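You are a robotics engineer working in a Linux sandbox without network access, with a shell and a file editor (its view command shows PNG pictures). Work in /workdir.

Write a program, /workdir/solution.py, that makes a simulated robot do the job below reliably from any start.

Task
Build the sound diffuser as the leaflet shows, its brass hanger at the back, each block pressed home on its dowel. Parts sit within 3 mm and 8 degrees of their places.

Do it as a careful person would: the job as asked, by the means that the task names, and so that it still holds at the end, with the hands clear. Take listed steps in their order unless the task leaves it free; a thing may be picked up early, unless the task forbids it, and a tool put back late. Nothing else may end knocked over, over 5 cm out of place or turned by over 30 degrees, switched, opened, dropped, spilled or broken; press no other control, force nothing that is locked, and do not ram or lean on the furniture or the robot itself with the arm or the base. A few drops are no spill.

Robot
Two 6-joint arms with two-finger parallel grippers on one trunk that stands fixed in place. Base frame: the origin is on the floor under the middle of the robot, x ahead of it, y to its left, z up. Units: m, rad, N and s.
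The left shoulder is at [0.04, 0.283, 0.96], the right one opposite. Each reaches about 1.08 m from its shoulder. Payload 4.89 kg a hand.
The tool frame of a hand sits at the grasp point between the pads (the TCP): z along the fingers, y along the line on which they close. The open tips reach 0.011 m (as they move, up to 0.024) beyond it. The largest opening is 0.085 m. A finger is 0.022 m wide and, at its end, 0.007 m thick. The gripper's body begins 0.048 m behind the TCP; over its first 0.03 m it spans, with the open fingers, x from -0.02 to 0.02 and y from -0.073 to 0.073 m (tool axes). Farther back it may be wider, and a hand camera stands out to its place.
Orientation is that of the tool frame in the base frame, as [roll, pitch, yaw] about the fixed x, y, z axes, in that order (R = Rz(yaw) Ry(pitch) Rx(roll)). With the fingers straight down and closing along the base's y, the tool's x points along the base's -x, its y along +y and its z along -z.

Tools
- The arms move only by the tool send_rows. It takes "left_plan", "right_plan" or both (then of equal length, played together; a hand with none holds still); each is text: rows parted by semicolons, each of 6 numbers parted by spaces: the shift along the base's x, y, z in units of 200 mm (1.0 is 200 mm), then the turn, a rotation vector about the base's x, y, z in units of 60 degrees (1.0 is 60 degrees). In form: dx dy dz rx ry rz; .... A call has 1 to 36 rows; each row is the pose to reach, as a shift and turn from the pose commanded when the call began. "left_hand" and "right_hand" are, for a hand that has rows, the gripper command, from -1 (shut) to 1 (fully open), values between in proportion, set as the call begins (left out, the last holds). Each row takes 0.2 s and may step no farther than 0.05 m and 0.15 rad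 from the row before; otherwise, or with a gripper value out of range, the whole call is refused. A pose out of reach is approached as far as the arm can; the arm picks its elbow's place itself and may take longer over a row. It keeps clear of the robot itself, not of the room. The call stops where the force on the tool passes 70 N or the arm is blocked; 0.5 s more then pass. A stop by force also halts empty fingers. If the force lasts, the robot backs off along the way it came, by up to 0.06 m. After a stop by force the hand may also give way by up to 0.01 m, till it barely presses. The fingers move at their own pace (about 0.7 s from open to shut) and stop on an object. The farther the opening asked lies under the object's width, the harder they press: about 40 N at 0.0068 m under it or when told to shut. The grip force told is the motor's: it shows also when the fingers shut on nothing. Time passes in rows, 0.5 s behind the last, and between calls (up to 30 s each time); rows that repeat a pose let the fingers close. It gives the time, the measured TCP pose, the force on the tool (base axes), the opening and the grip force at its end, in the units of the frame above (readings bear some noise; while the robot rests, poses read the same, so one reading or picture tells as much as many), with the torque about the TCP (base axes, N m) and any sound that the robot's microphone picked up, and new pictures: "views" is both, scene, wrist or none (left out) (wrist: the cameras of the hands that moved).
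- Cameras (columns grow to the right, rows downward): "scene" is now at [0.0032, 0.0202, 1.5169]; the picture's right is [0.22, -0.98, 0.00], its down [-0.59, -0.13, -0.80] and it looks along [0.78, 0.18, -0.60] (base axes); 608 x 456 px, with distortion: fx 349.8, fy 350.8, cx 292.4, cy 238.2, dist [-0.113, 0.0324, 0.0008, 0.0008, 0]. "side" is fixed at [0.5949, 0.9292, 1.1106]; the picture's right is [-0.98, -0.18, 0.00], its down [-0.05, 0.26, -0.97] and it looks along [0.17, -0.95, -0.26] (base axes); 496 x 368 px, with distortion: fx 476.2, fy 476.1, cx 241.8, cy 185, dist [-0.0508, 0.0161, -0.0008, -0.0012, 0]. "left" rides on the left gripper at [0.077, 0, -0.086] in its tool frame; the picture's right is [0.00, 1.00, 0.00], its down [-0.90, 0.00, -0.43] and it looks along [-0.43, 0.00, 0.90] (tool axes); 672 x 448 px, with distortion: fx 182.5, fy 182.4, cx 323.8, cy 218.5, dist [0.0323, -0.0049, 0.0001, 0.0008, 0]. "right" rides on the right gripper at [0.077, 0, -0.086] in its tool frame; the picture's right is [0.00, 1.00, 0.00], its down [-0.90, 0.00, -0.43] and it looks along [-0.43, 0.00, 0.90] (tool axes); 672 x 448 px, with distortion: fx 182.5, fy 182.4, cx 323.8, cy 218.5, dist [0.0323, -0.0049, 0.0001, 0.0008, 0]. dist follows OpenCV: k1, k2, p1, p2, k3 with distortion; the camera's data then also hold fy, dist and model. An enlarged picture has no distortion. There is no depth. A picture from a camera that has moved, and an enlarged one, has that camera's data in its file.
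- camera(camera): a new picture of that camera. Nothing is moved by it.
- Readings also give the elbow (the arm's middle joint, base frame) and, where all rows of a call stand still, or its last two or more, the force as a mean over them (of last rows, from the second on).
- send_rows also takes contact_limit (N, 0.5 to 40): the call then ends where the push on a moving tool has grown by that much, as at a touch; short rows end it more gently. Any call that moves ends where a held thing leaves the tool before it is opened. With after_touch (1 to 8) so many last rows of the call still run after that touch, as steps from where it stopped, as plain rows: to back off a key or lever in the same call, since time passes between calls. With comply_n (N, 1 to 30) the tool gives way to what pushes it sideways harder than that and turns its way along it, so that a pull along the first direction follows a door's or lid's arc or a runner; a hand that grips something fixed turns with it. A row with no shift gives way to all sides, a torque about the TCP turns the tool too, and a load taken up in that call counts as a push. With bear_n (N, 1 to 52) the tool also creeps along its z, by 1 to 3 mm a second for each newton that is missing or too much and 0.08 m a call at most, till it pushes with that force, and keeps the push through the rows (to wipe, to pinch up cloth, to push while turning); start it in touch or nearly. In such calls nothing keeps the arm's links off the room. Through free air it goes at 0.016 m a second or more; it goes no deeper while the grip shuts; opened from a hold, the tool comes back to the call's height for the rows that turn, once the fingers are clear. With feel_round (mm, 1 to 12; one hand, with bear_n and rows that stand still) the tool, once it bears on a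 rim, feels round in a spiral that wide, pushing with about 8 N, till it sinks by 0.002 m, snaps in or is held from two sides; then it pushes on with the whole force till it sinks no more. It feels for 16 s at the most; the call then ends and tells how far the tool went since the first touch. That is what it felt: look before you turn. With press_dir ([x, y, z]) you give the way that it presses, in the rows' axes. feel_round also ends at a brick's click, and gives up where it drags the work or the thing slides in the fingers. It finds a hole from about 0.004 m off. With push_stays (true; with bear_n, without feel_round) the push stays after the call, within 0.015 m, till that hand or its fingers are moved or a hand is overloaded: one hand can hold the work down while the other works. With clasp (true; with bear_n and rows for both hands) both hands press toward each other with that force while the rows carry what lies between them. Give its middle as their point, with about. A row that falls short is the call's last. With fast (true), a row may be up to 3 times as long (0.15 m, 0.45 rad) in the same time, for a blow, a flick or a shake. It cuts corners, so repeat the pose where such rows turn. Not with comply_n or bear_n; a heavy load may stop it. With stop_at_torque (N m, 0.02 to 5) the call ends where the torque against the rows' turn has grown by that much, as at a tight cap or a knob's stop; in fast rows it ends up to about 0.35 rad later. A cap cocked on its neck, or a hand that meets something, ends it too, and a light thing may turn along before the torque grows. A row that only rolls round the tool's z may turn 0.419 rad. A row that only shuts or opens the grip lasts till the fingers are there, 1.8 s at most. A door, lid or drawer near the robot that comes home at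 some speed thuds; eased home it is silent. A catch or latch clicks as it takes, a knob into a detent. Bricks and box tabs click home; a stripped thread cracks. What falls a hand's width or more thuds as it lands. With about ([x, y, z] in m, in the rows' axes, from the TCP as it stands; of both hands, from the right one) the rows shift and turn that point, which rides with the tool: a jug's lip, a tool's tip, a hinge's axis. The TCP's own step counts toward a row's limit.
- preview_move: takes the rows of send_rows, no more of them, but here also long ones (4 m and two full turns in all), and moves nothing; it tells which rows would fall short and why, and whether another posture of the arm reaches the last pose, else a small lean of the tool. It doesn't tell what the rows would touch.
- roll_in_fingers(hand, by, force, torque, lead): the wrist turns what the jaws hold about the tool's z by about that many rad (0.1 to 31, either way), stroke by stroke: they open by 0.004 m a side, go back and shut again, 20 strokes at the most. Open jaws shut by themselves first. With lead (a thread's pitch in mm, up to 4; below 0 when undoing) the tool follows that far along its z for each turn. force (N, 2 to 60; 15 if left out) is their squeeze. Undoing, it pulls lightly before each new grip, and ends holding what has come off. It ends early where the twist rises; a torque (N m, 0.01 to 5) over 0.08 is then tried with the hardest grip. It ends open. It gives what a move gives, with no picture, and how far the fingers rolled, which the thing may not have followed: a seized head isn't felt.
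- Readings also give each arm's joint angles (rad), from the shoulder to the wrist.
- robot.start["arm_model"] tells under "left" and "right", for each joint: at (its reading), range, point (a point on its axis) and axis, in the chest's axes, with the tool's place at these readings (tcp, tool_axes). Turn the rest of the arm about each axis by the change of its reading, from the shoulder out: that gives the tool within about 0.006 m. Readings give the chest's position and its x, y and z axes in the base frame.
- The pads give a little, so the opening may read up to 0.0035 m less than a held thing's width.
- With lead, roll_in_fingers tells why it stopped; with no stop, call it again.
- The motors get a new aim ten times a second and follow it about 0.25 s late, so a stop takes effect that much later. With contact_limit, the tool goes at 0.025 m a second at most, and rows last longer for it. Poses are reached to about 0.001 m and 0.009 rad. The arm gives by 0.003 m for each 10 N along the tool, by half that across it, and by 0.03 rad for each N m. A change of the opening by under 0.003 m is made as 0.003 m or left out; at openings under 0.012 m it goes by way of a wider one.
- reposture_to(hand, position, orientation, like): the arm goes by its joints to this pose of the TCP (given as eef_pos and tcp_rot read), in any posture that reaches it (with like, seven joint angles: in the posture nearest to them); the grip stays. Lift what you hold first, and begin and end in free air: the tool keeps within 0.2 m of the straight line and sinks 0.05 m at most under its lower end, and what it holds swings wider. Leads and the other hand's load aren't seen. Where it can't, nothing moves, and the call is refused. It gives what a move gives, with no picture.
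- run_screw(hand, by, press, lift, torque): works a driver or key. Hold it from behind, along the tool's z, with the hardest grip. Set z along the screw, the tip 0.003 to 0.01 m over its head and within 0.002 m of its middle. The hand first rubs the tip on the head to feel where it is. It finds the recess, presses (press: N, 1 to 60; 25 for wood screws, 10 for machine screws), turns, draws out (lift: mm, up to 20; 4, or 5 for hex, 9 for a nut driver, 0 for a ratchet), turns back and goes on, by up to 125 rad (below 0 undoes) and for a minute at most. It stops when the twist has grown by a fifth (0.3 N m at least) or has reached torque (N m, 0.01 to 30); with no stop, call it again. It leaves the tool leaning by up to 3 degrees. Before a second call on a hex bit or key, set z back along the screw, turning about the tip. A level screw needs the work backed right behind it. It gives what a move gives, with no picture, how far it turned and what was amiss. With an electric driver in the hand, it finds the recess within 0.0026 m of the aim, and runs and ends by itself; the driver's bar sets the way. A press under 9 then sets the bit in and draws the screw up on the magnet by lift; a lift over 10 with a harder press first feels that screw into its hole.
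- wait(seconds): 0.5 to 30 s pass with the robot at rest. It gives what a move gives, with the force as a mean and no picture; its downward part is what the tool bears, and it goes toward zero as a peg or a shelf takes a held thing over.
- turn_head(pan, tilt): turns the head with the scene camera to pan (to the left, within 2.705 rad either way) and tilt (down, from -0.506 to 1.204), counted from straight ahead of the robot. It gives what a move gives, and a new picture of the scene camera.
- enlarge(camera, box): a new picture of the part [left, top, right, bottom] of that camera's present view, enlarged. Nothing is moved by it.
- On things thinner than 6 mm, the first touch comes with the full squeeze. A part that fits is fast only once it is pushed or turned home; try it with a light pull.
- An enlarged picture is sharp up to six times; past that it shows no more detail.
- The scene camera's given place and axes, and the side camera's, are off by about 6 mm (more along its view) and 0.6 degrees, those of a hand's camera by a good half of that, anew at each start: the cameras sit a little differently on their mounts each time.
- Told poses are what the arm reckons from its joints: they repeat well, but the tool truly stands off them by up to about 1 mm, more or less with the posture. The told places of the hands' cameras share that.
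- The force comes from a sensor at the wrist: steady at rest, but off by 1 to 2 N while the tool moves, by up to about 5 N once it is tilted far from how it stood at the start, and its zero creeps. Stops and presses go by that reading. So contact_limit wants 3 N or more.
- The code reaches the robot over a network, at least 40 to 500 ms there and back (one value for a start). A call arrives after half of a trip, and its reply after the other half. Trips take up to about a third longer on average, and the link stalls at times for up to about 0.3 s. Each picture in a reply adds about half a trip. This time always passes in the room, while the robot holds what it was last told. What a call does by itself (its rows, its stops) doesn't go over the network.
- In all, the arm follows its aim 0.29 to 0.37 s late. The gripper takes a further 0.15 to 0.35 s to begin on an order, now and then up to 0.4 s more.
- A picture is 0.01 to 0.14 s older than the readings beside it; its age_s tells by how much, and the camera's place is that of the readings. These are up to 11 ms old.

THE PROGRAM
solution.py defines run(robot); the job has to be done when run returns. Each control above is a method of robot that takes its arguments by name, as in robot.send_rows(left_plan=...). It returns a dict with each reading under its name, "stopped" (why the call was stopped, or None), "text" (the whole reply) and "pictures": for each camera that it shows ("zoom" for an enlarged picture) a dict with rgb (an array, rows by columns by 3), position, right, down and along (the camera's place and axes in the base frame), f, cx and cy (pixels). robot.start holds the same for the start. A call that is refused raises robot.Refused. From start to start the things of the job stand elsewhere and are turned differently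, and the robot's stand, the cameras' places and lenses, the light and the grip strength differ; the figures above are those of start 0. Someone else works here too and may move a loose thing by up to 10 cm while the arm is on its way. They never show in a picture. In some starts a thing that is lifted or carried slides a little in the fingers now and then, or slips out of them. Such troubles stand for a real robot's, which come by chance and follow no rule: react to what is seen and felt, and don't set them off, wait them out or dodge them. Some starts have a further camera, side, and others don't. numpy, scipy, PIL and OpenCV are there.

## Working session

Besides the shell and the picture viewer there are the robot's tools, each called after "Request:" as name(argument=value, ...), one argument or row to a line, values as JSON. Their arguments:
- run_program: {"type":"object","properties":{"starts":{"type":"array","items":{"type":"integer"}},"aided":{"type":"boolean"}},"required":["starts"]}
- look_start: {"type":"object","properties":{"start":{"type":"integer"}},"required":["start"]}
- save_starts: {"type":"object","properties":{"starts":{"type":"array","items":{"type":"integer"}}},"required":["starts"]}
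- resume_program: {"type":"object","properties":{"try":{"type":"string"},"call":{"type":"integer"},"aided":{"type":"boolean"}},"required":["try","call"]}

Start 0 reads:
clock: 0.0
left_eef_pos: [0.5168, 0.2177, 1.035]
left_tcp_rot: [-3.142, 0.0, -3.142]
left_force: [0.0, 0.0, 0.0]
left_moment: [0.0, 0.0, 0.0]
left_opening: 0.0852
left_grip_force: 0.1
left_joint angles: [0.145, 0.01, 0.0, 1.84, 1.85, 1.571, 0.145]
left_elbow: [0.0631, 0.412, 1.385]
right_eef_pos: [0.5148, -0.221, 1.0535]
right_tcp_rot: [3.14, 0.0, -3.14]
right_force: [0.0, 0.0, 0.0]
right_moment: [0.0, 0.0, 0.0]
right_opening: 0.0852
right_grip_force: 0.0
right_joint angles: [0.14, -0.009, 0.0, 1.81, 1.801, 1.569, 0.138]
right_elbow: [0.0551, -0.4142, 1.3849]
chest position: [-0.0001, -0.0, 0.9599]
chest axes: [[1.0, -0.0004, 0.0], [0.0004, 1.0, 0.0], [0.0, 0.0, 1.0]]
head pan, tilt: [0.223, 0.649]
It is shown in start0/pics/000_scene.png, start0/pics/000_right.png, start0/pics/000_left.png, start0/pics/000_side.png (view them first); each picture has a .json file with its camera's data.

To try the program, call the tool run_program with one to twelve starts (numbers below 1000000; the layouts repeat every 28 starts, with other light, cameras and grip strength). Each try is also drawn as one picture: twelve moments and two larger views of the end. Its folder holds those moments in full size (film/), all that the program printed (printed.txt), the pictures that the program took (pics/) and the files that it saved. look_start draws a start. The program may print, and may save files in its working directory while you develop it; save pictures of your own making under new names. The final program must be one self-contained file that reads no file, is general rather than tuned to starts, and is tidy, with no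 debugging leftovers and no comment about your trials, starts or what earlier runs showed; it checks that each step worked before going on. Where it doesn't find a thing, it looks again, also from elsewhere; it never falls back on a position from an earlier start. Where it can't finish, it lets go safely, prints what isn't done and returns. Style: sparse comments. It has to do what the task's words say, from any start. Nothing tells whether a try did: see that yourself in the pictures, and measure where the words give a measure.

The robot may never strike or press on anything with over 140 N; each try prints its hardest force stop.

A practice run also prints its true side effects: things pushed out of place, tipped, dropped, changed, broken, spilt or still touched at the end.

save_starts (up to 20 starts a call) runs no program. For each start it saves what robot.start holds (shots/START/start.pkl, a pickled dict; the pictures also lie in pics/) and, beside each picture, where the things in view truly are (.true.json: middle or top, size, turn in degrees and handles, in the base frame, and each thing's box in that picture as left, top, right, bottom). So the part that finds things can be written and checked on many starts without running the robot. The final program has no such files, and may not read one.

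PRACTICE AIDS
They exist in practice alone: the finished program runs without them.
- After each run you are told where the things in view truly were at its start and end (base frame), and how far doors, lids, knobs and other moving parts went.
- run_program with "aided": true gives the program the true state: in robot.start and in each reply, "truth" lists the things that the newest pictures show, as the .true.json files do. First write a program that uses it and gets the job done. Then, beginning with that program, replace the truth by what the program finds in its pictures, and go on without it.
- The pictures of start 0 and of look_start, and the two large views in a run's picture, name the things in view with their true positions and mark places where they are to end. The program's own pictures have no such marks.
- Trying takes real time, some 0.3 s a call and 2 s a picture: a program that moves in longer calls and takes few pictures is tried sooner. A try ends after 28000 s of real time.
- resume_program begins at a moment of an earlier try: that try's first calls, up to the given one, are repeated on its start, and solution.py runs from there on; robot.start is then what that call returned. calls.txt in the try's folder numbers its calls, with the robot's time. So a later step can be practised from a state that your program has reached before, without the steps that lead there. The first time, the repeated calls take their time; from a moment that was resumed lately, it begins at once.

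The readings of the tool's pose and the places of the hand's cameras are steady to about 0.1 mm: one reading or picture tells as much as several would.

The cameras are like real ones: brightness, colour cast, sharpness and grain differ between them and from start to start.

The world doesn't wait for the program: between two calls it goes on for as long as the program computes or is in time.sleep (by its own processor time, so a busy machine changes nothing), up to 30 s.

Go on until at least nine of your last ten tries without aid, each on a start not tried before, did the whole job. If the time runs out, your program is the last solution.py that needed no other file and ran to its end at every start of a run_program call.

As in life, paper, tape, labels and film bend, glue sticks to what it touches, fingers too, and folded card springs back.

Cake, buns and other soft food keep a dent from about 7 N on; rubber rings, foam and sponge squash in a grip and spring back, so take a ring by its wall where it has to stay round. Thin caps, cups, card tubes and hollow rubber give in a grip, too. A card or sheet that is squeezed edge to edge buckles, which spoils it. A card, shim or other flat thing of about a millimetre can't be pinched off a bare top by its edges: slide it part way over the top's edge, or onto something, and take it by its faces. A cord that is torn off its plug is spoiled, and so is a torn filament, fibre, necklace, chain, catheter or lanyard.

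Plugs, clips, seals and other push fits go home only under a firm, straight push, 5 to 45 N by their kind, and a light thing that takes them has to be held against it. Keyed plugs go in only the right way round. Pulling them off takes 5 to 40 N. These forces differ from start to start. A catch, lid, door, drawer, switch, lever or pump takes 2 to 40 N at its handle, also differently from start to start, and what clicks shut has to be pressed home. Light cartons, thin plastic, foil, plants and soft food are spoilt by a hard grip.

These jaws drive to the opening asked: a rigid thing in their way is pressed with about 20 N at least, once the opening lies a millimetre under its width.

```bash
cd /workdir; ls -laR . | head -50; cat start0/pics/*.json | head -150; nproc; free -g
```

```text
.:
total 16
drwxr-xr-x  4 agent agent 4096 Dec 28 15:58 .
drwxr-xr-x 22 root  root  4096 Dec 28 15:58 ..
drwxr-xr-x  2 agent agent 4096 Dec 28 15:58 pics
drwxr-xr-x  3 agent agent 4096 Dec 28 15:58 start0

./pics:
total 8
drwxr-xr-x 2 agent agent 4096 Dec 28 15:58 .
drwxr-xr-x 4 agent agent 4096 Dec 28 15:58 ..

./start0:
total 12
drwxr-xr-x 3 agent agent 4096 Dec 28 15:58 .
drwxr-xr-x 4 agent agent 4096 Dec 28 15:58 ..
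drwxr-xr-x 2 agent agent 4096 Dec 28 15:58 pics

./start0/pics:
total 1764
drwxr-xr-x 2 agent agent   4096 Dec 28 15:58 .
drwxr-xr-x 3 agent agent   4096 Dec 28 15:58 ..
-rw-r--r-- 1 agent agent    273 Jan  1  1970 000_left.json
-rw-r--r-- 1 agent agent 491687 Jan  1  1970 000_left.png
-rw-r--r-- 1 agent agent    275 Jan  1  1970 000_right.json
-rw-r--r-- 1 agent agent 509076 Jan  1  1970 000_right.png
-rw-r--r-- 1 agent agent    274 Jan  1  1970 000_scene.json
-rw-r--r-- 1 agent agent 488008 Jan  1  1970 000_scene.png
-rw-r--r-- 1 agent agent    276 Jan  1  1970 000_side.json
-rw-r--r-- 1 agent agent 280735 Jan  1  1970 000_side.png
{"position": [0.4398, 0.2165, 1.1217], "right": [0.0006, 1.0, 0.0004], "down": [0.9032, -0.0007, 0.4292], "along": [0.4292, 0.0002, -0.9032], "f": 182.5, "cx": 323.8, "cy": 218.5, "fy": 182.4, "dist": [0.0323, -0.0049, 0.0001, 0.0008, 0], "model": "radial", "age_s": 0.019}{"position": [0.4386, -0.2205, 1.1392], "right": [-0.0008, 1.0, 0.0019], "down": [0.9034, -0.0001, 0.4288], "along": [0.4288, 0.0021, -0.9033], "f": 182.5, "cx": 323.8, "cy": 218.5, "fy": 182.4, "dist": [0.0323, -0.0049, 0.0001, 0.0008, 0], "model": "radial", "age_s": 0.043}{"position": [0.0032, 0.0202, 1.5169], "right": [0.2208, -0.9753, 0.0], "down": [-0.5899, -0.1336, -0.7964], "along": [0.7767, 0.1759, -0.6048], "f": 349.8, "cx": 292.4, "cy": 238.2, "fy": 350.8, "dist": [-0.113, 0.0324, 0.0008, 0.0008, 0], "model": "radial", "age_s": 0.03}{"position": [0.5949, 0.9292, 1.1106], "right": [-0.9838, -0.179, 0.0], "down": [-0.0465, 0.2557, -0.9656], "along": [0.1729, -0.95, -0.2599], "f": 476.2, "cx": 241.8, "cy": 185.0, "fy": 476.1, "dist": [-0.0508, 0.0161, -0.0008, -0.0012, 0], "model": "radial", "age_s": 0.046}2
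               total        used        free      shared  buff/cache   available
Mem:               3           0           3           0           0           3
Swap:              0           0           0
```

View /workdir/start0/pics/000_scene.png

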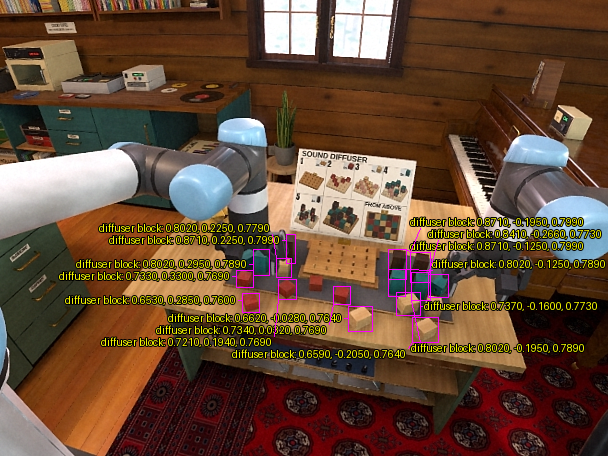

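View /workdir/start0/pics/000_right.png

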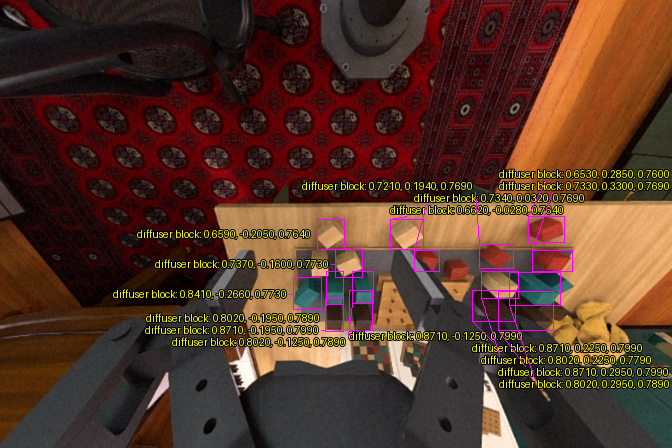

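View /workdir/start0/pics/000_left.png

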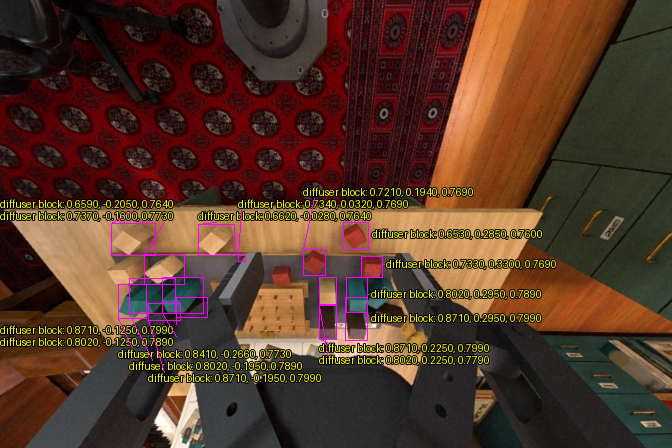

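View /workdir/start0/pics/000_side.png

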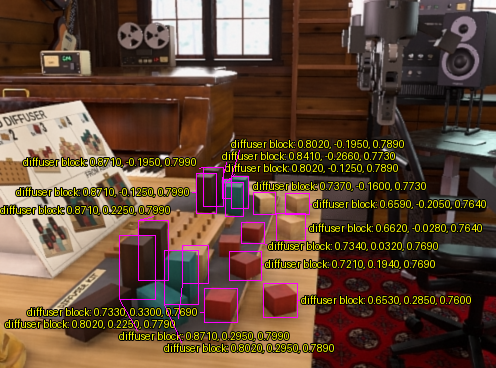

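Request:
save_starts(
  starts=[0,1,2,3,4,5,6,7,8,9,10,11,12,13,14,15,16,17,18,19],
)

```text
shots/0: start.pkl, pics/000_scene.true.json, pics/000_right.true.json, pics/000_left.true.json, pics/000_side.true.json
shots/1: start.pkl, pics/000_scene.true.json, pics/000_right.true.json, pics/000_left.true.json, pics/000_side.true.json
shots/2: start.pkl, pics/000_scene.true.json, pics/000_right.true.json, pics/000_left.true.json, pics/000_side.true.json
shots/3: start.pkl, pics/000_scene.true.json, pics/000_right.true.json, pics/000_left.true.json, pics/000_side.true.json
shots/4: start.pkl, pics/000_scene.true.json, pics/000_right.true.json, pics/000_left.true.json, pics/000_side.true.json
shots/5: start.pkl, pics/000_scene.true.json, pics/000_right.true.json, pics/000_left.true.json, pics/000_side.true.json
shots/6: start.pkl, pics/000_scene.true.json, pics/000_right.true.json, pics/000_left.true.json, pics/000_side.true.json
shots/7: start.pkl, pics/000_scene.true.json, pics/000_right.true.json, pics/000_left.true.json, pics/000_side.true.json
shots/8: start.pkl, pics/000_scene.true.json, pics/000_right.true.json, pics/000_left.true.json, pics/000_side.true.json
shots/9: start.pkl, pics/000_scene.true.json, pics/000_right.true.json, pics/000_left.true.json, pics/000_side.true.json
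shots/10: start.pkl, pics/000_scene.true.json, pics/000_right.true.json, pics/000_left.true.json, pics/000_side.true.json
shots/11: start.pkl, pics/000_scene.true.json, pics/000_right.true.json, pics/000_left.true.json, pics/000_side.true.json
shots/12: start.pkl, pics/000_scene.true.json, pics/000_right.true.json, pics/000_left.true.json, pics/000_side.true.json
shots/13: start.pkl, pics/000_scene.true.json, pics/000_right.true.json, pics/000_left.true.json, pics/000_side.true.json
shots/14: start.pkl, pics/000_scene.true.json, pics/000_right.true.json, pics/000_left.true.json, pics/000_side.true.json
shots/15: start.pkl, pics/000_scene.true.json, pics/000_right.true.json, pics/000_left.true.json, pics/000_side.true.json
shots/16: start.pkl, pics/000_scene.true.json, pics/000_right.true.json, pics/000_left.true.json, pics/000_side.true.json
shots/17: start.pkl, pics/000_scene.true.json, pics/000_right.true.json, pics/000_left.true.json, pics/000_side.true.json
shots/18: start.pkl, pics/000_scene.true.json, pics/000_right.true.json, pics/000_left.true.json, pics/000_side.true.json
shots/19: start.pkl, pics/000_scene.true.json, pics/000_right.true.json, pics/000_left.true.json, pics/000_side.true.json
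```

Request:
save_starts(
  starts=[20,21,22,23,24,25,26,27],
)

```text
shots/20: start.pkl, pics/000_scene.true.json, pics/000_right.true.json, pics/000_left.true.json, pics/000_side.true.json
shots/21: start.pkl, pics/000_scene.true.json, pics/000_right.true.json, pics/000_left.true.json, pics/000_side.true.json
shots/22: start.pkl, pics/000_scene.true.json, pics/000_right.true.json, pics/000_left.true.json, pics/000_side.true.json
shots/23: start.pkl, pics/000_scene.true.json, pics/000_right.true.json, pics/000_left.true.json, pics/000_side.true.json
shots/24: start.pkl, pics/000_scene.true.json, pics/000_right.true.json, pics/000_left.true.json, pics/000_side.true.json
shots/25: start.pkl, pics/000_scene.true.json, pics/000_right.true.json, pics/000_left.true.json, pics/000_side.true.json
shots/26: start.pkl, pics/000_scene.true.json, pics/000_right.true.json, pics/000_left.true.json, pics/000_side.true.json
shots/27: start.pkl, pics/000_scene.true.json, pics/000_right.true.json, pics/000_left.true.json, pics/000_side.true.json
```

```bash
cd /workdir; ls shots/0/pics; cat shots/0/pics/000_scene.true.json; echo; python3 -c "
import pickle
d=pickle.load(open('shots/0/start.pkl','rb'))
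for k,v in d.items():
    if k=='pictures':
        for c,p in v.items(): print(c,{a:(b.shape if a=='rgb' else b) for a,b in p.items()})
    else: print(k,':',v)
"; python3 -c "import cv2,scipy,numpy,sys;print(cv2.__version__,scipy.__version__,numpy.__version__,sys.version)"; pip list 2>/dev/null
```

```text
000_left.json
000_left.png
000_left.true.json
000_right.json
000_right.png
000_right.true.json
000_scene.json
000_scene.png
000_scene.true.json
000_side.json
000_side.png
000_side.true.json
{"time_s": 0.0, "things": [{"name": "diffuser block", "centre": [0.662, -0.028, 0.764], "size": [0.038, 0.038, 0.05], "yaw": 132.0, "tilt": 90, "foot_top_z": [0.745, 0.783], "box": [348, 306, 372, 331]}, {"name": "diffuser block", "centre": [0.871, -0.125, 0.799], "size": [0.038, 0.038, 0.09], "yaw": -92.0, "tilt": 0, "foot_top_z": [0.754, 0.844], "box": [388, 249, 406, 279]}, {"name": "diffuser block", "centre": [0.734, 0.032, 0.769], "size": [0.038, 0.038, 0.03], "yaw": 82.0, "tilt": 0, "foot_top_z": [0.754, 0.784], "box": [333, 286, 350, 304]}, {"name": "diffuser block", "centre": [0.802, -0.125, 0.789], "size": [0.038, 0.038, 0.07], "yaw": -90.0, "tilt": 0, "foot_top_z": [0.754, 0.824], "box": [388, 269, 405, 296]}, {"name": "diffuser block", "centre": [0.737, -0.16, 0.773], "size": [0.038, 0.038, 0.05], "yaw": 93.0, "tilt": 90, "foot_top_z": [0.754, 0.792], "box": [396, 292, 420, 315]}, {"name": "diffuser block", "centre": [0.841, -0.266, 0.773], "size": [0.038, 0.038, 0.07], "yaw": -48.0, "tilt": 90, "foot_top_z": [0.754, 0.792], "box": [428, 274, 448, 297]}, {"name": "diffuser block", "centre": [0.733, 0.33, 0.769], "size": [0.038, 0.038, 0.03], "yaw": -92.0, "tilt": 0, "foot_top_z": [0.754, 0.784], "box": [236, 270, 253, 287]}, {"name": "diffuser block", "centre": [0.871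, 0.225, 0.799], "size": [0.038, 0.038, 0.09], "yaw": -88.0, "tilt": 0, "foot_top_z": [0.754, 0.844], "box": [286, 234, 295, 263]}, {"name": "diffuser block", "centre": [0.802, 0.225, 0.779], "size": [0.038, 0.038, 0.05], "yaw": -87.0, "tilt": 0, "foot_top_z": [0.754, 0.804], "box": [276, 258, 291, 277]}, {"name": "diffuser block", "centre": [0.871, 0.295, 0.799], "size": [0.038, 0.038, 0.09], "yaw": -93.0, "tilt": 0, "foot_top_z": [0.754, 0.844]}, {"name": "diffuser block", "centre": [0.721, 0.194, 0.769], "size": [0.038, 0.038, 0.03], "yaw": 147.0, "tilt": 0, "foot_top_z": [0.754, 0.784], "box": [278, 279, 296, 299]}, {"name": "diffuser block", "centre": [0.802, -0.195, 0.789], "size": [0.038, 0.038, 0.07], "yaw": -92.0, "tilt": 0, "foot_top_z": [0.754, 0.824], "box": [411, 272, 430, 300]}, {"name": "diffuser block", "centre": [0.659, -0.205, 0.764], "size": [0.038, 0.038, 0.05], "yaw": 129.0, "tilt": 90, "foot_top_z": [0.745, 0.783], "box": [412, 317, 438, 342]}, {"name": "diffuser block", "centre": [0.653, 0.285, 0.76], "size": [0.038, 0.038, 0.03], "yaw": 34.0, "tilt": 0, "foot_top_z": [0.745, 0.775], "box": [242, 293, 259, 312]}, {"name": "diffuser block", "centre": [0.802, 0.295, 0.789], "size": [0.038, 0.038, 0.07], "yaw": -91.0, "tilt": 0, "foot_top_z": [0.754, 0.824], "box": [253, 249, 269, 275]}, {"name": "diffuser block", "centre": [0.871, -0.195, 0.799], "size": [0.038, 0.038, 0.09], "yaw": -93.0, "tilt": 0, "foot_top_z": [0.754, 0.844], "box": [410, 252, 430, 282]}]}
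stopped : None
text : clock: 0.0
left_eef_pos: [0.5168, 0.2177, 1.035]
left_tcp_rot: [-3.142, 0.0, -3.142]
left_force: [0.0, 0.0, 0.0]
left_moment: [0.0, 0.0, 0.0]
left_opening: 0.0852
left_grip_force: 0.1
left_joint angles: [0.145, 0.01, 0.0, 1.84, 1.85, 1.571, 0.145]
left_elbow: [0.0631, 0.412, 1.385]
right_eef_pos: [0.5148, -0.221, 1.0535]
right_tcp_rot: [3.14, 0.0, -3.14]
right_force: [0.0, 0.0, 0.0]
right_moment: [0.0, 0.0, 0.0]
right_opening: 0.0852
right_grip_force: 0.0
right_joint angles: [0.14, -0.009, 0.0, 1.81, 1.801, 1.569, 0.138]
right_elbow: [0.0551, -0.4142, 1.3849]
chest position: [-0.0001, -0.0, 0.9599]
chest axes: [[1.0, -0.0004, 0.0], [0.0004, 1.0, 0.0], [0.0, 0.0, 1.0]]
head pan, tilt: [0.223, 0.649]
clock : 0.0
left_eef_pos : [0.5168, 0.2177, 1.035]
left_tcp_rot : [-3.142, 0.0, -3.142]
left_force : [0.0, 0.0, 0.0]
left_moment : [0.0, 0.0, 0.0]
left_opening : 0.0852
left_grip_force : 0.1
left_joint angles : [0.145, 0.01, 0.0, 1.84, 1.85, 1.571, 0.145]
left_elbow : [0.0631, 0.412, 1.385]
right_eef_pos : [0.5148, -0.221, 1.0535]
right_tcp_rot : [3.14, 0.0, -3.14]
right_force : [0.0, 0.0, 0.0]
right_moment : [0.0, 0.0, 0.0]
right_opening : 0.0852
right_grip_force : 0.0
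right_joint angles : [0.14, -0.009, 0.0, 1.81, 1.801, 1.569, 0.138]
right_elbow : [0.0551, -0.4142, 1.3849]
chest position : [-0.0001, -0.0, 0.9599]
chest axes : [[1.0, -0.0004, 0.0], [0.0004, 1.0, 0.0], [0.0, 0.0, 1.0]]
head pan, tilt : [0.223, 0.649]
scene {'position': array([0.0032, 0.0202, 1.5169]), 'right': array([ 0.2208, -0.9753,  0.    ]), 'down': array([-0.5899, -0.1336, -0.7964]), 'along': array([ 0.7767,  0.1759, -0.6048]), 'f': 349.8, 'cx': 292.4, 'cy': 238.2, 'fy': 350.8, 'dist': array([-0.113 ,  0.0324,  0.0008,  0.0008,  0.    ]), 'model': 'radial', 'age_s': 0.03, 'rgb': (456, 608, 3)}
right {'position': array([ 0.4386, -0.2205,  1.1392]), 'right': array([-8.0e-04,  1.0e+00,  1.9e-03]), 'down': array([ 9.034e-01, -1.000e-04,  4.288e-01]), 'along': array([ 0.4288,  0.0021, -0.9033]), 'f': 182.5, 'cx': 323.8, 'cy': 218.5, 'fy': 182.4, 'dist': array([ 0.0323, -0.0049,  0.0001,  0.0008,  0.    ]), 'model': 'radial', 'age_s': 0.043, 'rgb': (448, 672, 3)}
left {'position': array([0.4398, 0.2165, 1.1217]), 'right': array([6.e-04, 1.e+00, 4.e-04]), 'down': array([ 9.032e-01, -7.000e-04,  4.292e-01]), 'along': array([ 4.292e-01,  2.000e-04, -9.032e-01]), 'f': 182.5, 'cx': 323.8, 'cy': 218.5, 'fy': 182.4, 'dist': array([ 0.0323, -0.0049,  0.0001,  0.0008,  0.    ]), 'model': 'radial', 'age_s': 0.019, 'rgb': (448, 672, 3)}
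side {'position': array([0.5949, 0.9292, 1.1106]), 'right': array([-0.9838, -0.179 ,  0.    ]), 'down': array([-0.0465,  0.2557, -0.9656]), 'along': array([ 0.1729, -0.95  , -0.2599]), 'f': 476.2, 'cx': 241.8, 'cy': 185.0, 'fy': 476.1, 'dist': array([-0.0508,  0.0161, -0.0008, -0.0012,  0.    ]), 'model': 'radial', 'age_s': 0.046, 'rgb': (368, 496, 3)}
arm_model : {'left': {'at': [0.14539, 0.00995, 0.0, 1.83958, 1.8497, 1.5708, 0.14504], 'range': [[-2.96706, 2.96706], [-1.65806, 1.95477], [0.0, 0.0], [0.03491, 2.86234], [-1.15192, 4.76475], [-2.96706, 2.96706], [-3.05433, 3.05433]], 'point': [[0.06, 0.42, 0.0], [0.04, 0.2835, 0.0], [0.04, 0.2835, 0.0], [0.0632, 0.4125, 0.425], [0.4361, 0.3578, 0.3171], [0.4177, 0.2322, 0.3171], [0.5166, 0.2177, 0.2172]], 'axis': [[0.0, 0.0, -1.0], [0.1449, 0.9894, 0.0], [0.0, 0.0, 0.0], [0.1449, 0.9894, 0.0], [-0.1449, -0.9894, 0.0], [0.9894, -0.1449, 0.0003], [-0.0003, 0.0001, 1.0]], 'slides': [False, False, False, False, False, False, False], 'tcp': [0.5167, 0.2177, 0.0751], 'tool_axes': [[-1.0, 0.0004, -0.0003], [0.0004, 1.0, -0.0001], [0.0003, -0.0001, -1.0]]}, 'right': {'at': [0.13928, -0.00838, 0.0, 1.80956, 1.80101, 1.56992, 0.13771], 'range': [[-2.96706, 2.96706], [-1.65806, 1.95477], [0.0, 0.0], [0.03491, 2.86234], [-1.15192, 4.76475], [-2.96706, 2.96706], [-3.05433, 3.05433]], 'point': [[0.06, -0.42, 0.0], [0.0409, -0.2833, 0.0], [0.0409, -0.2833, 0.0], [0.0555, -0.4136, 0.425], [0.4335, -0.3606, 0.3355], [0.4158, -0.2348, 0.3355], [0.5149, -0.2209, 0.2355]], 'axis': [[0.0, 0.0, 1.0], [-0.1387, 0.9903, 0.0], [0.0, 0.0, 0.0], [-0.1387, 0.9903, 0.0], [0.1387, -0.9903, 0.0], [-0.9903, -0.1387, 0.0], [-0.0001, 0.001, -1.0]], 'slides': [False, False, False, False, False, False, False], 'tcp': [0.5148, -0.2207, 0.0935], 'tool_axes':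 [[-1.0, -0.0014, 0.0001], [-0.0014, 1.0, 0.001], [-0.0001, 0.001, -1.0]]}}
4.12.0 1.16.1 2.3.5 3.13.15 (main, Aug  5 2026, 12:25:43) [GCC 15.3.0]
```

View /workdir/shots/0/pics/000_scene.png

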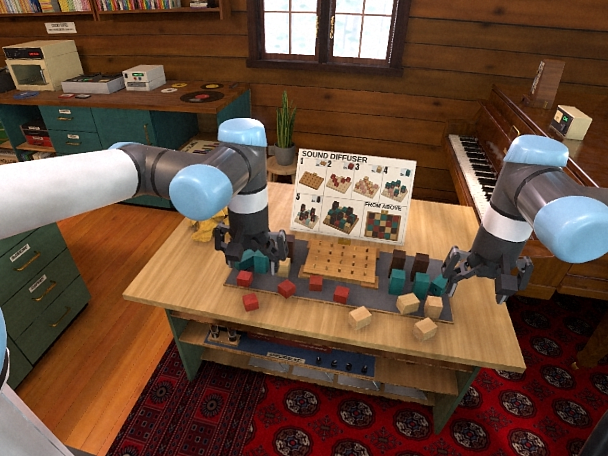

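```bash
cd /workdir; cat > sheet.py <<'E'
import cv2,numpy as np,sys
for k in range(0,28,4):
    ims=[]
    for s in range(k,k+4):
        im=cv2.imread(f'shots/{s}/pics/000_scene.png')
        im=cv2.resize(im,None,fx=1.5,fy=1.5,interpolation=cv2.INTER_CUBIC)
        cv2.putText(im,str(s),(10,30),0,1,(0,255,0),2)
        ims.append(im)
    cv2.imwrite(f'pics/sheet{k}.png',np.vstack([np.hstack(ims[:2]),np.hstack(ims[2:])]))
E
python3 sheet.py; python3 -c "
import json,glob
for s in range(28):
    T={}
    for f in glob.glob(f'shots/{s}/pics/*.true.json'):
        for t in json.load(open(f))['things']:
            T[(t['name'],tuple(t['centre']))]=t
    print('start',s,len(T),set(k[0] for k in T))
    if s<5:
      for k,t in sorted(T.items(),key=lambda x:(x[1]['size'][2],x[0])):
        print('   ',t['name'],t['centre'],t['size'],t['yaw'],t['tilt'],t['foot_top_z'],{a:b for a,b in t.items() if a not in('name','centre','size','yaw','tilt','foot_top_z','box')})
"
```

```text
start 0 16 {'diffuser block'}
    diffuser block [0.653, 0.285, 0.76] [0.038, 0.038, 0.03] 34.0 0 [0.745, 0.775] {}
    diffuser block [0.721, 0.194, 0.769] [0.038, 0.038, 0.03] 147.0 0 [0.754, 0.784] {}
    diffuser block [0.733, 0.33, 0.769] [0.038, 0.038, 0.03] -92.0 0 [0.754, 0.784] {}
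    diffuser block [0.734, 0.032, 0.769] [0.038, 0.038, 0.03] 82.0 0 [0.754, 0.784] {}
    diffuser block [0.659, -0.205, 0.764] [0.038, 0.038, 0.05] 129.0 90 [0.745, 0.783] {}
    diffuser block [0.662, -0.028, 0.764] [0.038, 0.038, 0.05] 132.0 90 [0.745, 0.783] {}
    diffuser block [0.737, -0.16, 0.773] [0.038, 0.038, 0.05] 93.0 90 [0.754, 0.792] {}
    diffuser block [0.802, 0.225, 0.779] [0.038, 0.038, 0.05] -87.0 0 [0.754, 0.804] {}
    diffuser block [0.802, -0.195, 0.789] [0.038, 0.038, 0.07] -92.0 0 [0.754, 0.824] {}
    diffuser block [0.802, -0.125, 0.789] [0.038, 0.038, 0.07] -90.0 0 [0.754, 0.824] {}
    diffuser block [0.802, 0.295, 0.789] [0.038, 0.038, 0.07] -91.0 0 [0.754, 0.824] {}
    diffuser block [0.841, -0.266, 0.773] [0.038, 0.038, 0.07] -48.0 90 [0.754, 0.792] {}
    diffuser block [0.871, -0.195, 0.799] [0.038, 0.038, 0.09] -93.0 0 [0.754, 0.844] {}
    diffuser block [0.871, -0.125, 0.799] [0.038, 0.038, 0.09] -92.0 0 [0.754, 0.844] {}
    diffuser block [0.871, 0.225, 0.799] [0.038, 0.038, 0.09] -88.0 0 [0.754, 0.844] {}
    diffuser block [0.871, 0.295, 0.799] [0.038, 0.038, 0.09] -93.0 0 [0.754, 0.844] {}
start 1 16 {'diffuser block'}
    diffuser block [0.709, 0.182, 0.76] [0.038, 0.038, 0.03] 166.0 0 [0.745, 0.775] {}
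    diffuser block [0.736, 0.294, 0.76] [0.038, 0.038, 0.03] -180.0 0 [0.745, 0.775] {}
    diffuser block [0.753, 0.056, 0.767] [0.038, 0.038, 0.03] 7.0 24 [0.745, 0.79] {}
    diffuser block [0.767, 0.404, 0.766] [0.038, 0.038, 0.03] -93.0 23 [0.745, 0.788] {}
    diffuser block [0.713, -0.053, 0.764] [0.038, 0.038, 0.05] 173.0 90 [0.745, 0.783] {}
    diffuser block [0.731, -0.154, 0.764] [0.038, 0.038, 0.05] 94.0 90 [0.745, 0.783] {}
    diffuser block [0.783, -0.02, 0.779] [0.038, 0.038, 0.05] -86.0 0 [0.754, 0.804] {}
    diffuser block [0.852, 0.225, 0.779] [0.038, 0.038, 0.05] -87.0 0 [0.754, 0.804] {}
    diffuser block [0.842, 0.326, 0.773] [0.038, 0.038, 0.07] -58.0 90 [0.754, 0.792] {}
    diffuser block [0.852, -0.265, 0.789] [0.038, 0.038, 0.07] -89.0 0 [0.754, 0.824] {}
    diffuser block [0.852, -0.195, 0.789] [0.038, 0.038, 0.07] -92.0 0 [0.754, 0.824] {}
    diffuser block [0.852, -0.125, 0.789] [0.038, 0.038, 0.07] -90.0 0 [0.754, 0.824] {}
    diffuser block [0.916, -0.23, 0.773] [0.038, 0.038, 0.09] 84.0 90 [0.754, 0.792] {}
    diffuser block [0.921, -0.125, 0.799] [0.038, 0.038, 0.09] -92.0 0 [0.754, 0.844] {}
    diffuser block [0.921, 0.225, 0.799] [0.038, 0.038, 0.09] -88.0 0 [0.754, 0.844] {}
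    diffuser block [0.921, 0.295, 0.799] [0.038, 0.038, 0.09] -93.0 0 [0.754, 0.844] {}
start 2 16 {'diffuser block'}
    diffuser block [0.652, 0.352, 0.76] [0.038, 0.038, 0.03] 48.0 0 [0.745, 0.775] {}
    diffuser block [0.657, 0.466, 0.76] [0.038, 0.038, 0.03] -71.0 0 [0.745, 0.775] {}
    diffuser block [0.737, 0.293, 0.769] [0.038, 0.038, 0.03] -152.0 0 [0.754, 0.784] {}
    diffuser block [0.754, 0.086, 0.769] [0.038, 0.038, 0.03] 9.0 0 [0.754, 0.784] {}
    diffuser block [0.663, 0.021, 0.764] [0.038, 0.038, 0.05] -158.0 90 [0.745, 0.783] {}
    diffuser block [0.673, -0.138, 0.764] [0.038, 0.038, 0.05] 115.0 90 [0.745, 0.783] {}
    diffuser block [0.733, -0.04, 0.779] [0.038, 0.038, 0.05] -91.0 0 [0.754, 0.804] {}
    diffuser block [0.802, 0.275, 0.779] [0.038, 0.038, 0.05] -87.0 0 [0.754, 0.804] {}
    diffuser block [0.797, 0.388, 0.773] [0.038, 0.038, 0.07] -5.0 90 [0.754, 0.792] {}
    diffuser block [0.799, -0.089, 0.773] [0.038, 0.038, 0.07] 12.0 90 [0.754, 0.792] {}
    diffuser block [0.802, -0.145, 0.789] [0.038, 0.038, 0.07] -92.0 0 [0.754, 0.824] {}
    diffuser block [0.82, -0.211, 0.773] [0.038, 0.038, 0.07] 116.0 90 [0.754, 0.792] {}
    diffuser block [0.871, -0.145, 0.799] [0.038, 0.038, 0.09] -93.0 0 [0.754, 0.844] {}
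    diffuser block [0.871, -0.075, 0.799] [0.038, 0.038, 0.09] -92.0 0 [0.754, 0.844] {}
    diffuser block [0.871, 0.345, 0.799] [0.038, 0.038, 0.09] -93.0 0 [0.754, 0.844] {}
    diffuser block [0.884, 0.29, 0.773] [0.038, 0.038, 0.09] 167.0 90 [0.754, 0.792] {}
start 3 16 {'diffuser block'}
    diffuser block [0.717, 0.265, 0.76] [0.038, 0.038, 0.03] -105.0 0 [0.745, 0.775] {}
    diffuser block [0.746, 0.325, 0.765] [0.038, 0.038, 0.03] 7.0 17 [0.745, 0.786] {}
    diffuser block [0.783, 0.19, 0.769] [0.038, 0.038, 0.03] -90.0 0 [0.754, 0.784] {}
    diffuser block [0.812, 0.026, 0.769] [0.038, 0.038, 0.03] -150.0 0 [0.754, 0.784] {}
    diffuser block [0.706, -0.114, 0.764] [0.038, 0.038, 0.05] 110.0 90 [0.745, 0.783] {}
    diffuser block [0.778, -0.093, 0.773] [0.038, 0.038, 0.05] 119.0 90 [0.754, 0.792] {}
    diffuser block [0.783, -0.16, 0.779] [0.038, 0.038, 0.05] -93.0 0 [0.754, 0.804] {}
    diffuser block [0.852, 0.225, 0.779] [0.038, 0.038, 0.05] -87.0 0 [0.754, 0.804] {}
    diffuser block [0.845, 0.317, 0.773] [0.038, 0.038, 0.07] 104.0 90 [0.754, 0.792] {}
    diffuser block [0.852, -0.195, 0.789] [0.038, 0.038, 0.07] -92.0 0 [0.754, 0.824] {}
    diffuser block [0.858, -0.116, 0.773] [0.038, 0.038, 0.07] 138.0 90 [0.754, 0.792] {}
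    diffuser block [0.893, -0.261, 0.773] [0.038, 0.038, 0.07] -46.0 90 [0.754, 0.792] {}
    diffuser block [0.921, -0.125, 0.799] [0.038, 0.038, 0.09] -92.0 0 [0.754, 0.844] {}
    diffuser block [0.921, 0.225, 0.799] [0.038, 0.038, 0.09] -88.0 0 [0.754, 0.844] {}
    diffuser block [0.921, 0.295, 0.799] [0.038, 0.038, 0.09] -93.0 0 [0.754, 0.844] {}
    diffuser block [0.993, -0.167, 0.773] [0.038, 0.038, 0.09] 43.0 90 [0.754, 0.792] {}
start 4 16 {'diffuser block'}
    diffuser block [0.701, 0.174, 0.76] [0.038, 0.038, 0.03] -111.0 0 [0.745, 0.775] {}
    diffuser block [0.717, 0.288, 0.76] [0.038, 0.038, 0.03] 136.0 0 [0.745, 0.775] {}
    diffuser block [0.72, 0.477, 0.76] [0.038, 0.038, 0.03] 1.0 0 [0.745, 0.775] {}
    diffuser block [0.783, 0.1, 0.769] [0.038, 0.038, 0.03] -90.0 0 [0.754, 0.784] {}
    diffuser block [0.727, -0.106, 0.764] [0.038, 0.038, 0.05] 50.0 90 [0.745, 0.783] {}
    diffuser block [0.783, -0.04, 0.779] [0.038, 0.038, 0.05] -91.0 0 [0.754, 0.804] {}
    diffuser block [0.783, 0.03, 0.779] [0.038, 0.038, 0.05] -86.0 0 [0.754, 0.804] {}
    diffuser block [0.852, 0.275, 0.779] [0.038, 0.038, 0.05] -87.0 0 [0.754, 0.804] {}
    diffuser block [0.852, -0.215, 0.789] [0.038, 0.038, 0.07] -89.0 0 [0.754, 0.824] {}
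    diffuser block [0.852, -0.075, 0.789] [0.038, 0.038, 0.07] -90.0 0 [0.754, 0.824] {}
    diffuser block [0.852, 0.345, 0.789] [0.038, 0.038, 0.07] -91.0 0 [0.754, 0.824] {}
    diffuser block [0.89, -0.157, 0.773] [0.038, 0.038, 0.07] -88.0 90 [0.754, 0.792] {}
    diffuser block [0.921, 0.275, 0.799] [0.038, 0.038, 0.09] -88.0 0 [0.754, 0.844] {}
    diffuser block [0.929, 0.33, 0.773] [0.038, 0.038, 0.09] 8.0 90 [0.754, 0.792] {}
    diffuser block [0.937, -0.078, 0.773] [0.038, 0.038, 0.09] 146.0 90 [0.754, 0.792] {}
    diffuser block [0.959, -0.191, 0.773] [0.038, 0.038, 0.09] 71.0 90 [0.754, 0.792] {}
start 5 16 {'diffuser block'}
start 6 16 {'diffuser block'}
start 7 16 {'diffuser block'}
start 8 16 {'diffuser block'}
start 9 16 {'diffuser block'}
start 10 16 {'diffuser block'}
start 11 16 {'diffuser block'}
start 12 16 {'diffuser block'}
start 13 16 {'diffuser block'}
start 14 16 {'diffuser block'}
start 15 16 {'diffuser block'}
start 16 16 {'diffuser block'}
start 17 16 {'diffuser block'}
start 18 16 {'diffuser block'}
start 19 16 {'diffuser block'}
start 20 16 {'diffuser block'}
start 21 16 {'diffuser block'}
start 22 16 {'diffuser block'}
start 23 16 {'diffuser block'}
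start 24 16 {'diffuser block'}
start 25 16 {'diffuser block'}
start 26 16 {'diffuser block'}
start 27 16 {'diffuser block'}
```

View /workdir/pics/sheet0.png

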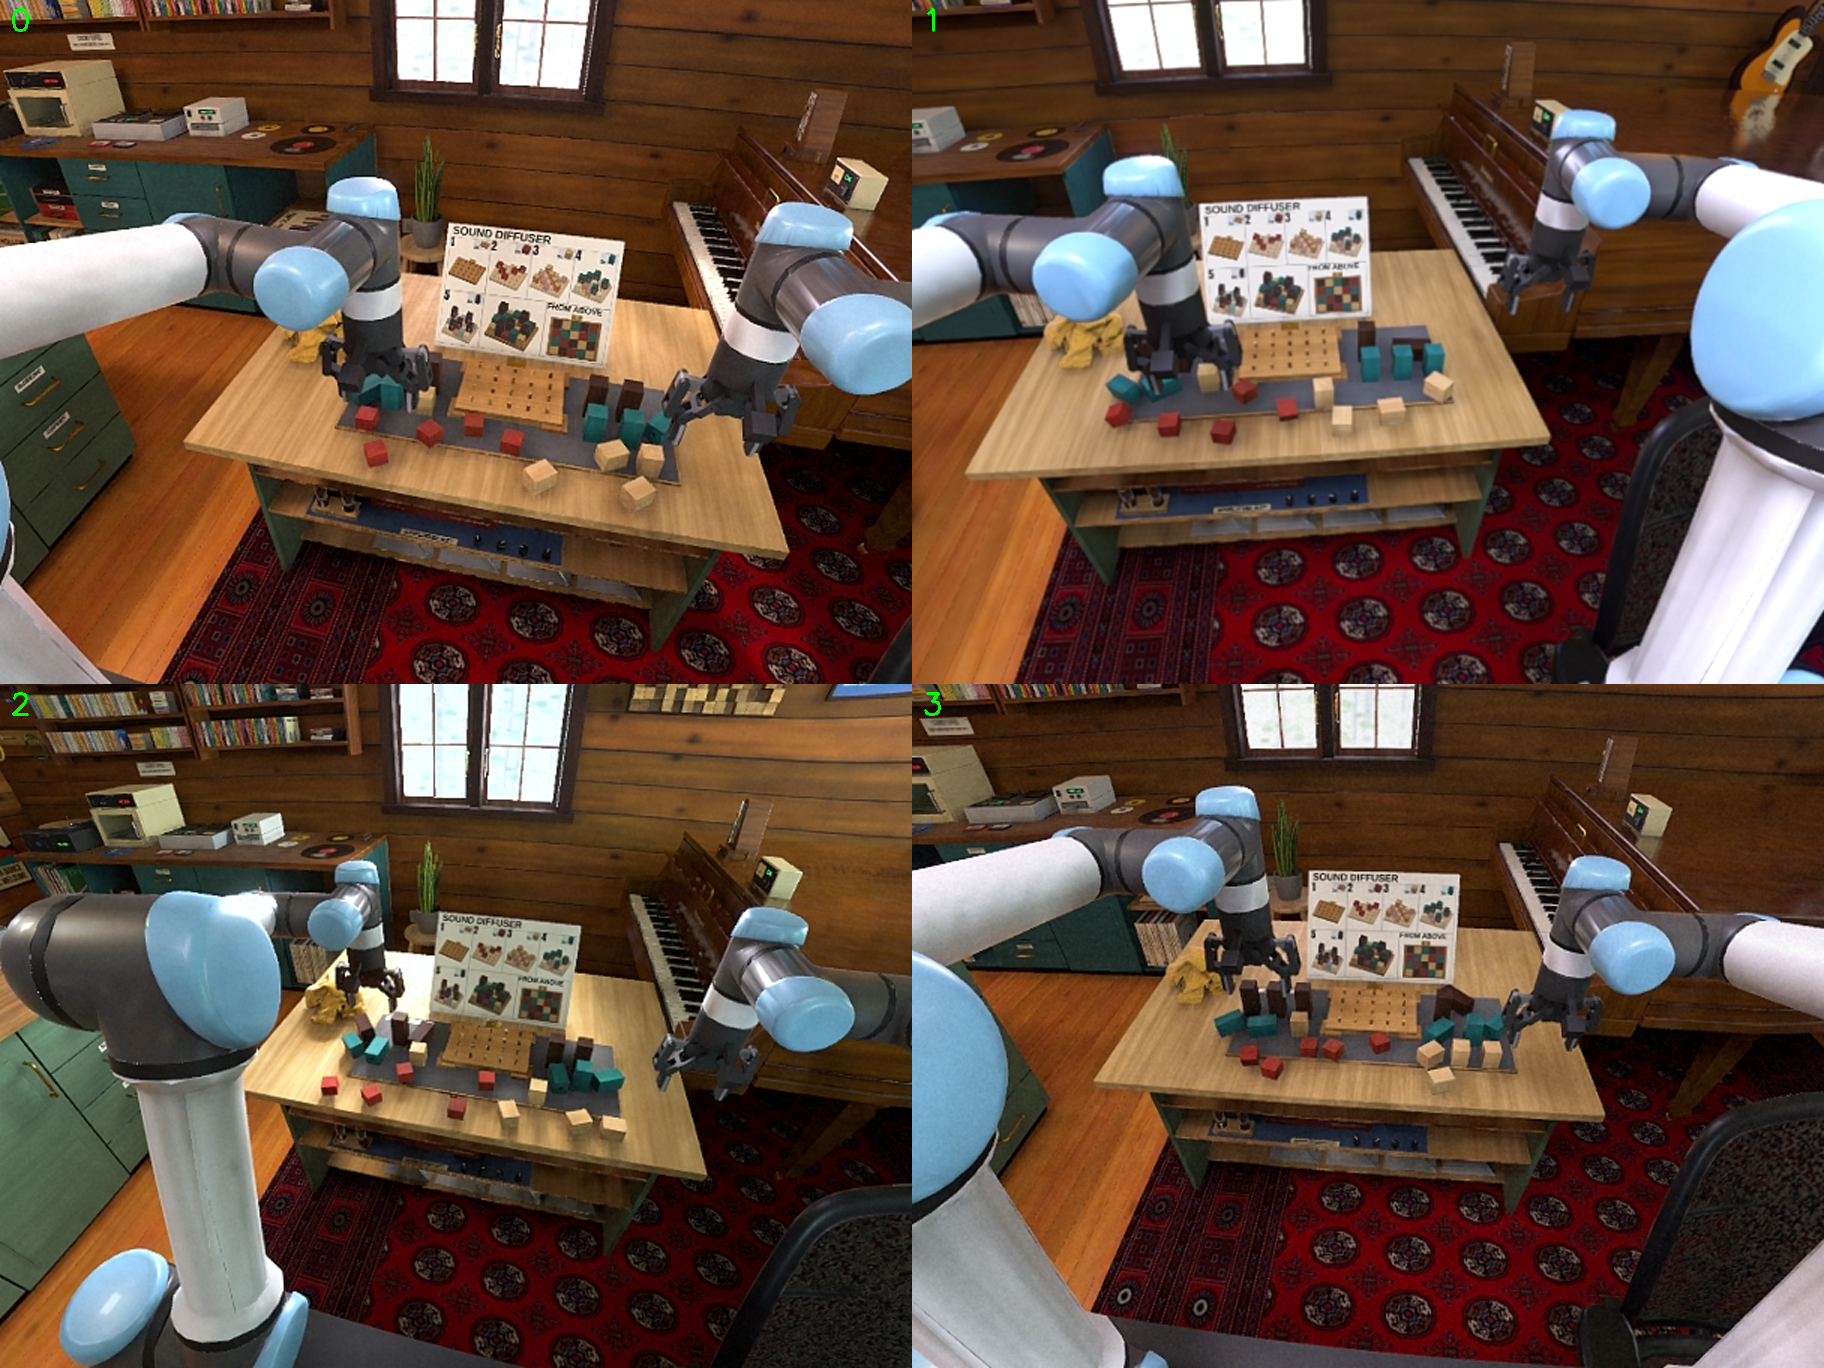

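```bash
cd /workdir; cat > solution.py <<'E'
import numpy as np, cv2, pickle
def run(robot):
    s=robot.start
    print(s.keys())
    print(s.get('truth'))
    r=robot.send_rows(left_plan=";".join(f"{-0.04*i} {0.12*i} 0 0 0 0" for i in range(1,11)),right_plan=";".join(f"{-0.04*i} {-0.12*i} 0 0 0 0" for i in range(1,11)),views='scene')
    print(r['text'])
    for box in ([280,140,430,250],[355,190,415,245],[290,225,390,290],[200,220,330,320],[340,230,470,345]):
        r=robot.enlarge(camera='scene',box=box)
        print(r['text']); p=r['pictures']['zoom']; print({a:(b.shape if a=='rgb' else b) for a,b in p.items()})
    print(r.get('truth'))
E
```

```text
(no output)
```

Request:
run_program(
  starts=[0],
  aided=true,
)

```text
start 0: the program ran to its end; ended at 4 s after 6 calls; force stops 0; side effects: none; picture: runs/003_start0/film.png
truly, at the start (base frame, m): diffuser block middle [0.662, -0.028, 0.764], turned 132.0 degrees; diffuser block middle [0.871, -0.125, 0.799], turned -92.0 degrees; diffuser block middle [0.734, 0.032, 0.769], turned 82.0 degrees; diffuser block middle [0.802, -0.125, 0.789], turned -90.0 degrees; diffuser block middle [0.737, -0.16, 0.773], turned 93.0 degrees; diffuser block middle [0.841, -0.266, 0.773], turned -48.0 degrees; diffuser block middle [0.733, 0.33, 0.769], turned -92.0 degrees; diffuser block middle [0.871, 0.225, 0.799], turned -88.0 degrees; diffuser block middle [0.802, 0.225, 0.779], turned -87.0 degrees; diffuser block middle [0.871, 0.295, 0.799], turned -93.0 degrees; diffuser block middle [0.721, 0.194, 0.769], turned 147.0 degrees; diffuser block middle [0.802, -0.195, 0.789], turned -92.0 degrees; diffuser block middle [0.659, -0.205, 0.764], turned 129.0 degrees; diffuser block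 middle [0.653, 0.285, 0.76], turned 34.0 degrees; diffuser block middle [0.802, 0.295, 0.789], turned -91.0 degrees; diffuser block middle [0.871, -0.195, 0.799], turned -93.0 degrees
truly, at the end (base frame, m): diffuser block middle [0.662, -0.028, 0.764], turned 132.0 degrees; diffuser block middle [0.871, -0.125, 0.799], turned -92.0 degrees; diffuser block middle [0.734, 0.032, 0.769], turned 82.0 degrees; diffuser block middle [0.802, -0.125, 0.789], turned -90.0 degrees; diffuser block middle [0.737, -0.16, 0.773], turned 93.0 degrees; diffuser block middle [0.841, -0.266, 0.773], turned -48.0 degrees; diffuser block middle [0.733, 0.33, 0.769], turned -92.0 degrees; diffuser block middle [0.871, 0.225, 0.799], turned -88.0 degrees; diffuser block middle [0.802, 0.225, 0.779], turned -87.0 degrees; diffuser block middle [0.871, 0.295, 0.799], turned -93.0 degrees; diffuser block middle [0.721, 0.194, 0.769], turned 147.0 degrees; diffuser block middle [0.802, -0.195, 0.789], turned -92.0 degrees; diffuser block middle [0.659, -0.205, 0.764], turned 129.0 degrees; diffuser block middle [0.653, 0.285, 0.76], turned 34.0 degrees; diffuser block middle [0.802, 0.295, 0.789], turned -91.0 degrees; diffuser block middle [0.871, -0.195, 0.799], turned -93.0 degrees
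rray([-0.5898, -0.1338, -0.7964]), 'along': array([ 0.7767,  0.1762, -0.6048]), 'f': 1337.4, 'cx': -139.5, 'cy': 32.2, 'age_s': 0.042, 'rgb': (454, 608, 3)}
[{'name': 'diffuser block', 'centre': [0.662, -0.028, 0.764], 'size': [0.038, 0.038, 0.05], 'yaw': 132.0, 'tilt': 90, 'foot_top_z': [0.745, 0.783]}, {'name': 'diffuser block', 'centre': [0.871, -0.125, 0.799], 'size': [0.038, 0.038, 0.09], 'yaw': -92.0, 'tilt': 0, 'foot_top_z': [0.754, 0.844]}, {'name': 'diffuser block', 'centre': [0.734, 0.032, 0.769], 'size': [0.038, 0.038, 0.03], 'yaw': 82.0, 'tilt': 0, 'foot_top_z': [0.754, 0.784]}, {'name': 'diffuser block', 'centre': [0.802, -0.125, 0.789], 'size': [0.038, 0.038, 0.07], 'yaw': -90.0, 'tilt': 0, 'foot_top_z': [0.754, 0.824]}, {'name': 'diffuser block', 'centre': [0.737, -0.16, 0.773], 'size': [0.038, 0.038, 0.05], 'yaw': 93.0, 'tilt': 90, 'foot_top_z': [0.754, 0.792]}, {'name': 'diffuser block', 'centre': [0.841, -0.266, 0.773], 'size': [0.038, 0.038, 0.07], 'yaw': -48.0, 'tilt': 90, 'foot_top_z': [0.754, 0.792]}, {'name': 'diffuser block', 'centre': [0.733, 0.33, 0.769], 'size': [0.038, 0.038, 0.03], 'yaw': -92.0, 'tilt': 0, 'foot_top_z': [0.754, 0.784]}, {'name': 'diffuser block', 'centre': [0.871, 0.225, 0.799], 'size': [0.038, 0.038, 0.09], 'yaw': -88.0, 'tilt': 0, 'foot_top_z': [0.754, 0.844]}, {'name': 'diffuser block', 'centre': [0.802, 0.225, 0.779], 'size': [0.038, 0.038, 0.05], 'yaw': -87.0, 'tilt': 0, 'foot_top_z': [0.754, 0.804]}, {'name': 'diffuser block', 'centre': [0.871, 0.295, 0.799], 'size': [0.038, 0.038, 0.09], 'yaw': -93.0, 'tilt': 0, 'foot_top_z': [0.754, 0.844]}, {'name': 'diffuser block', 'centre': [0.721, 0.194, 0.769], 'size': [0.038, 0.038, 0.03], 'yaw': 147.0, 'tilt': 0, 'foot_top_z': [0.754, 0.784]}, {'name': 'diffuser block', 'centre':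 [0.802, -0.195, 0.789], 'size': [0.038, 0.038, 0.07], 'yaw': -92.0, 'tilt': 0, 'foot_top_z': [0.754, 0.824]}, {'name': 'diffuser block', 'centre': [0.659, -0.205, 0.764], 'size': [0.038, 0.038, 0.05], 'yaw': 129.0, 'tilt': 90, 'foot_top_z': [0.745, 0.783]}, {'name': 'diffuser block', 'centre': [0.653, 0.285, 0.76], 'size': [0.038, 0.038, 0.03], 'yaw': 34.0, 'tilt': 0, 'foot_top_z': [0.745, 0.775]}, {'name': 'diffuser block', 'centre': [0.802, 0.295, 0.789], 'size': [0.038, 0.038, 0.07], 'yaw': -91.0, 'tilt': 0, 'foot_top_z': [0.754, 0.824]}, {'name': 'diffuser block', 'centre': [0.871, -0.195, 0.799], 'size': [0.038, 0.038, 0.09], 'yaw': -93.0, 'tilt': 0, 'foot_top_z': [0.754, 0.844]}]
```

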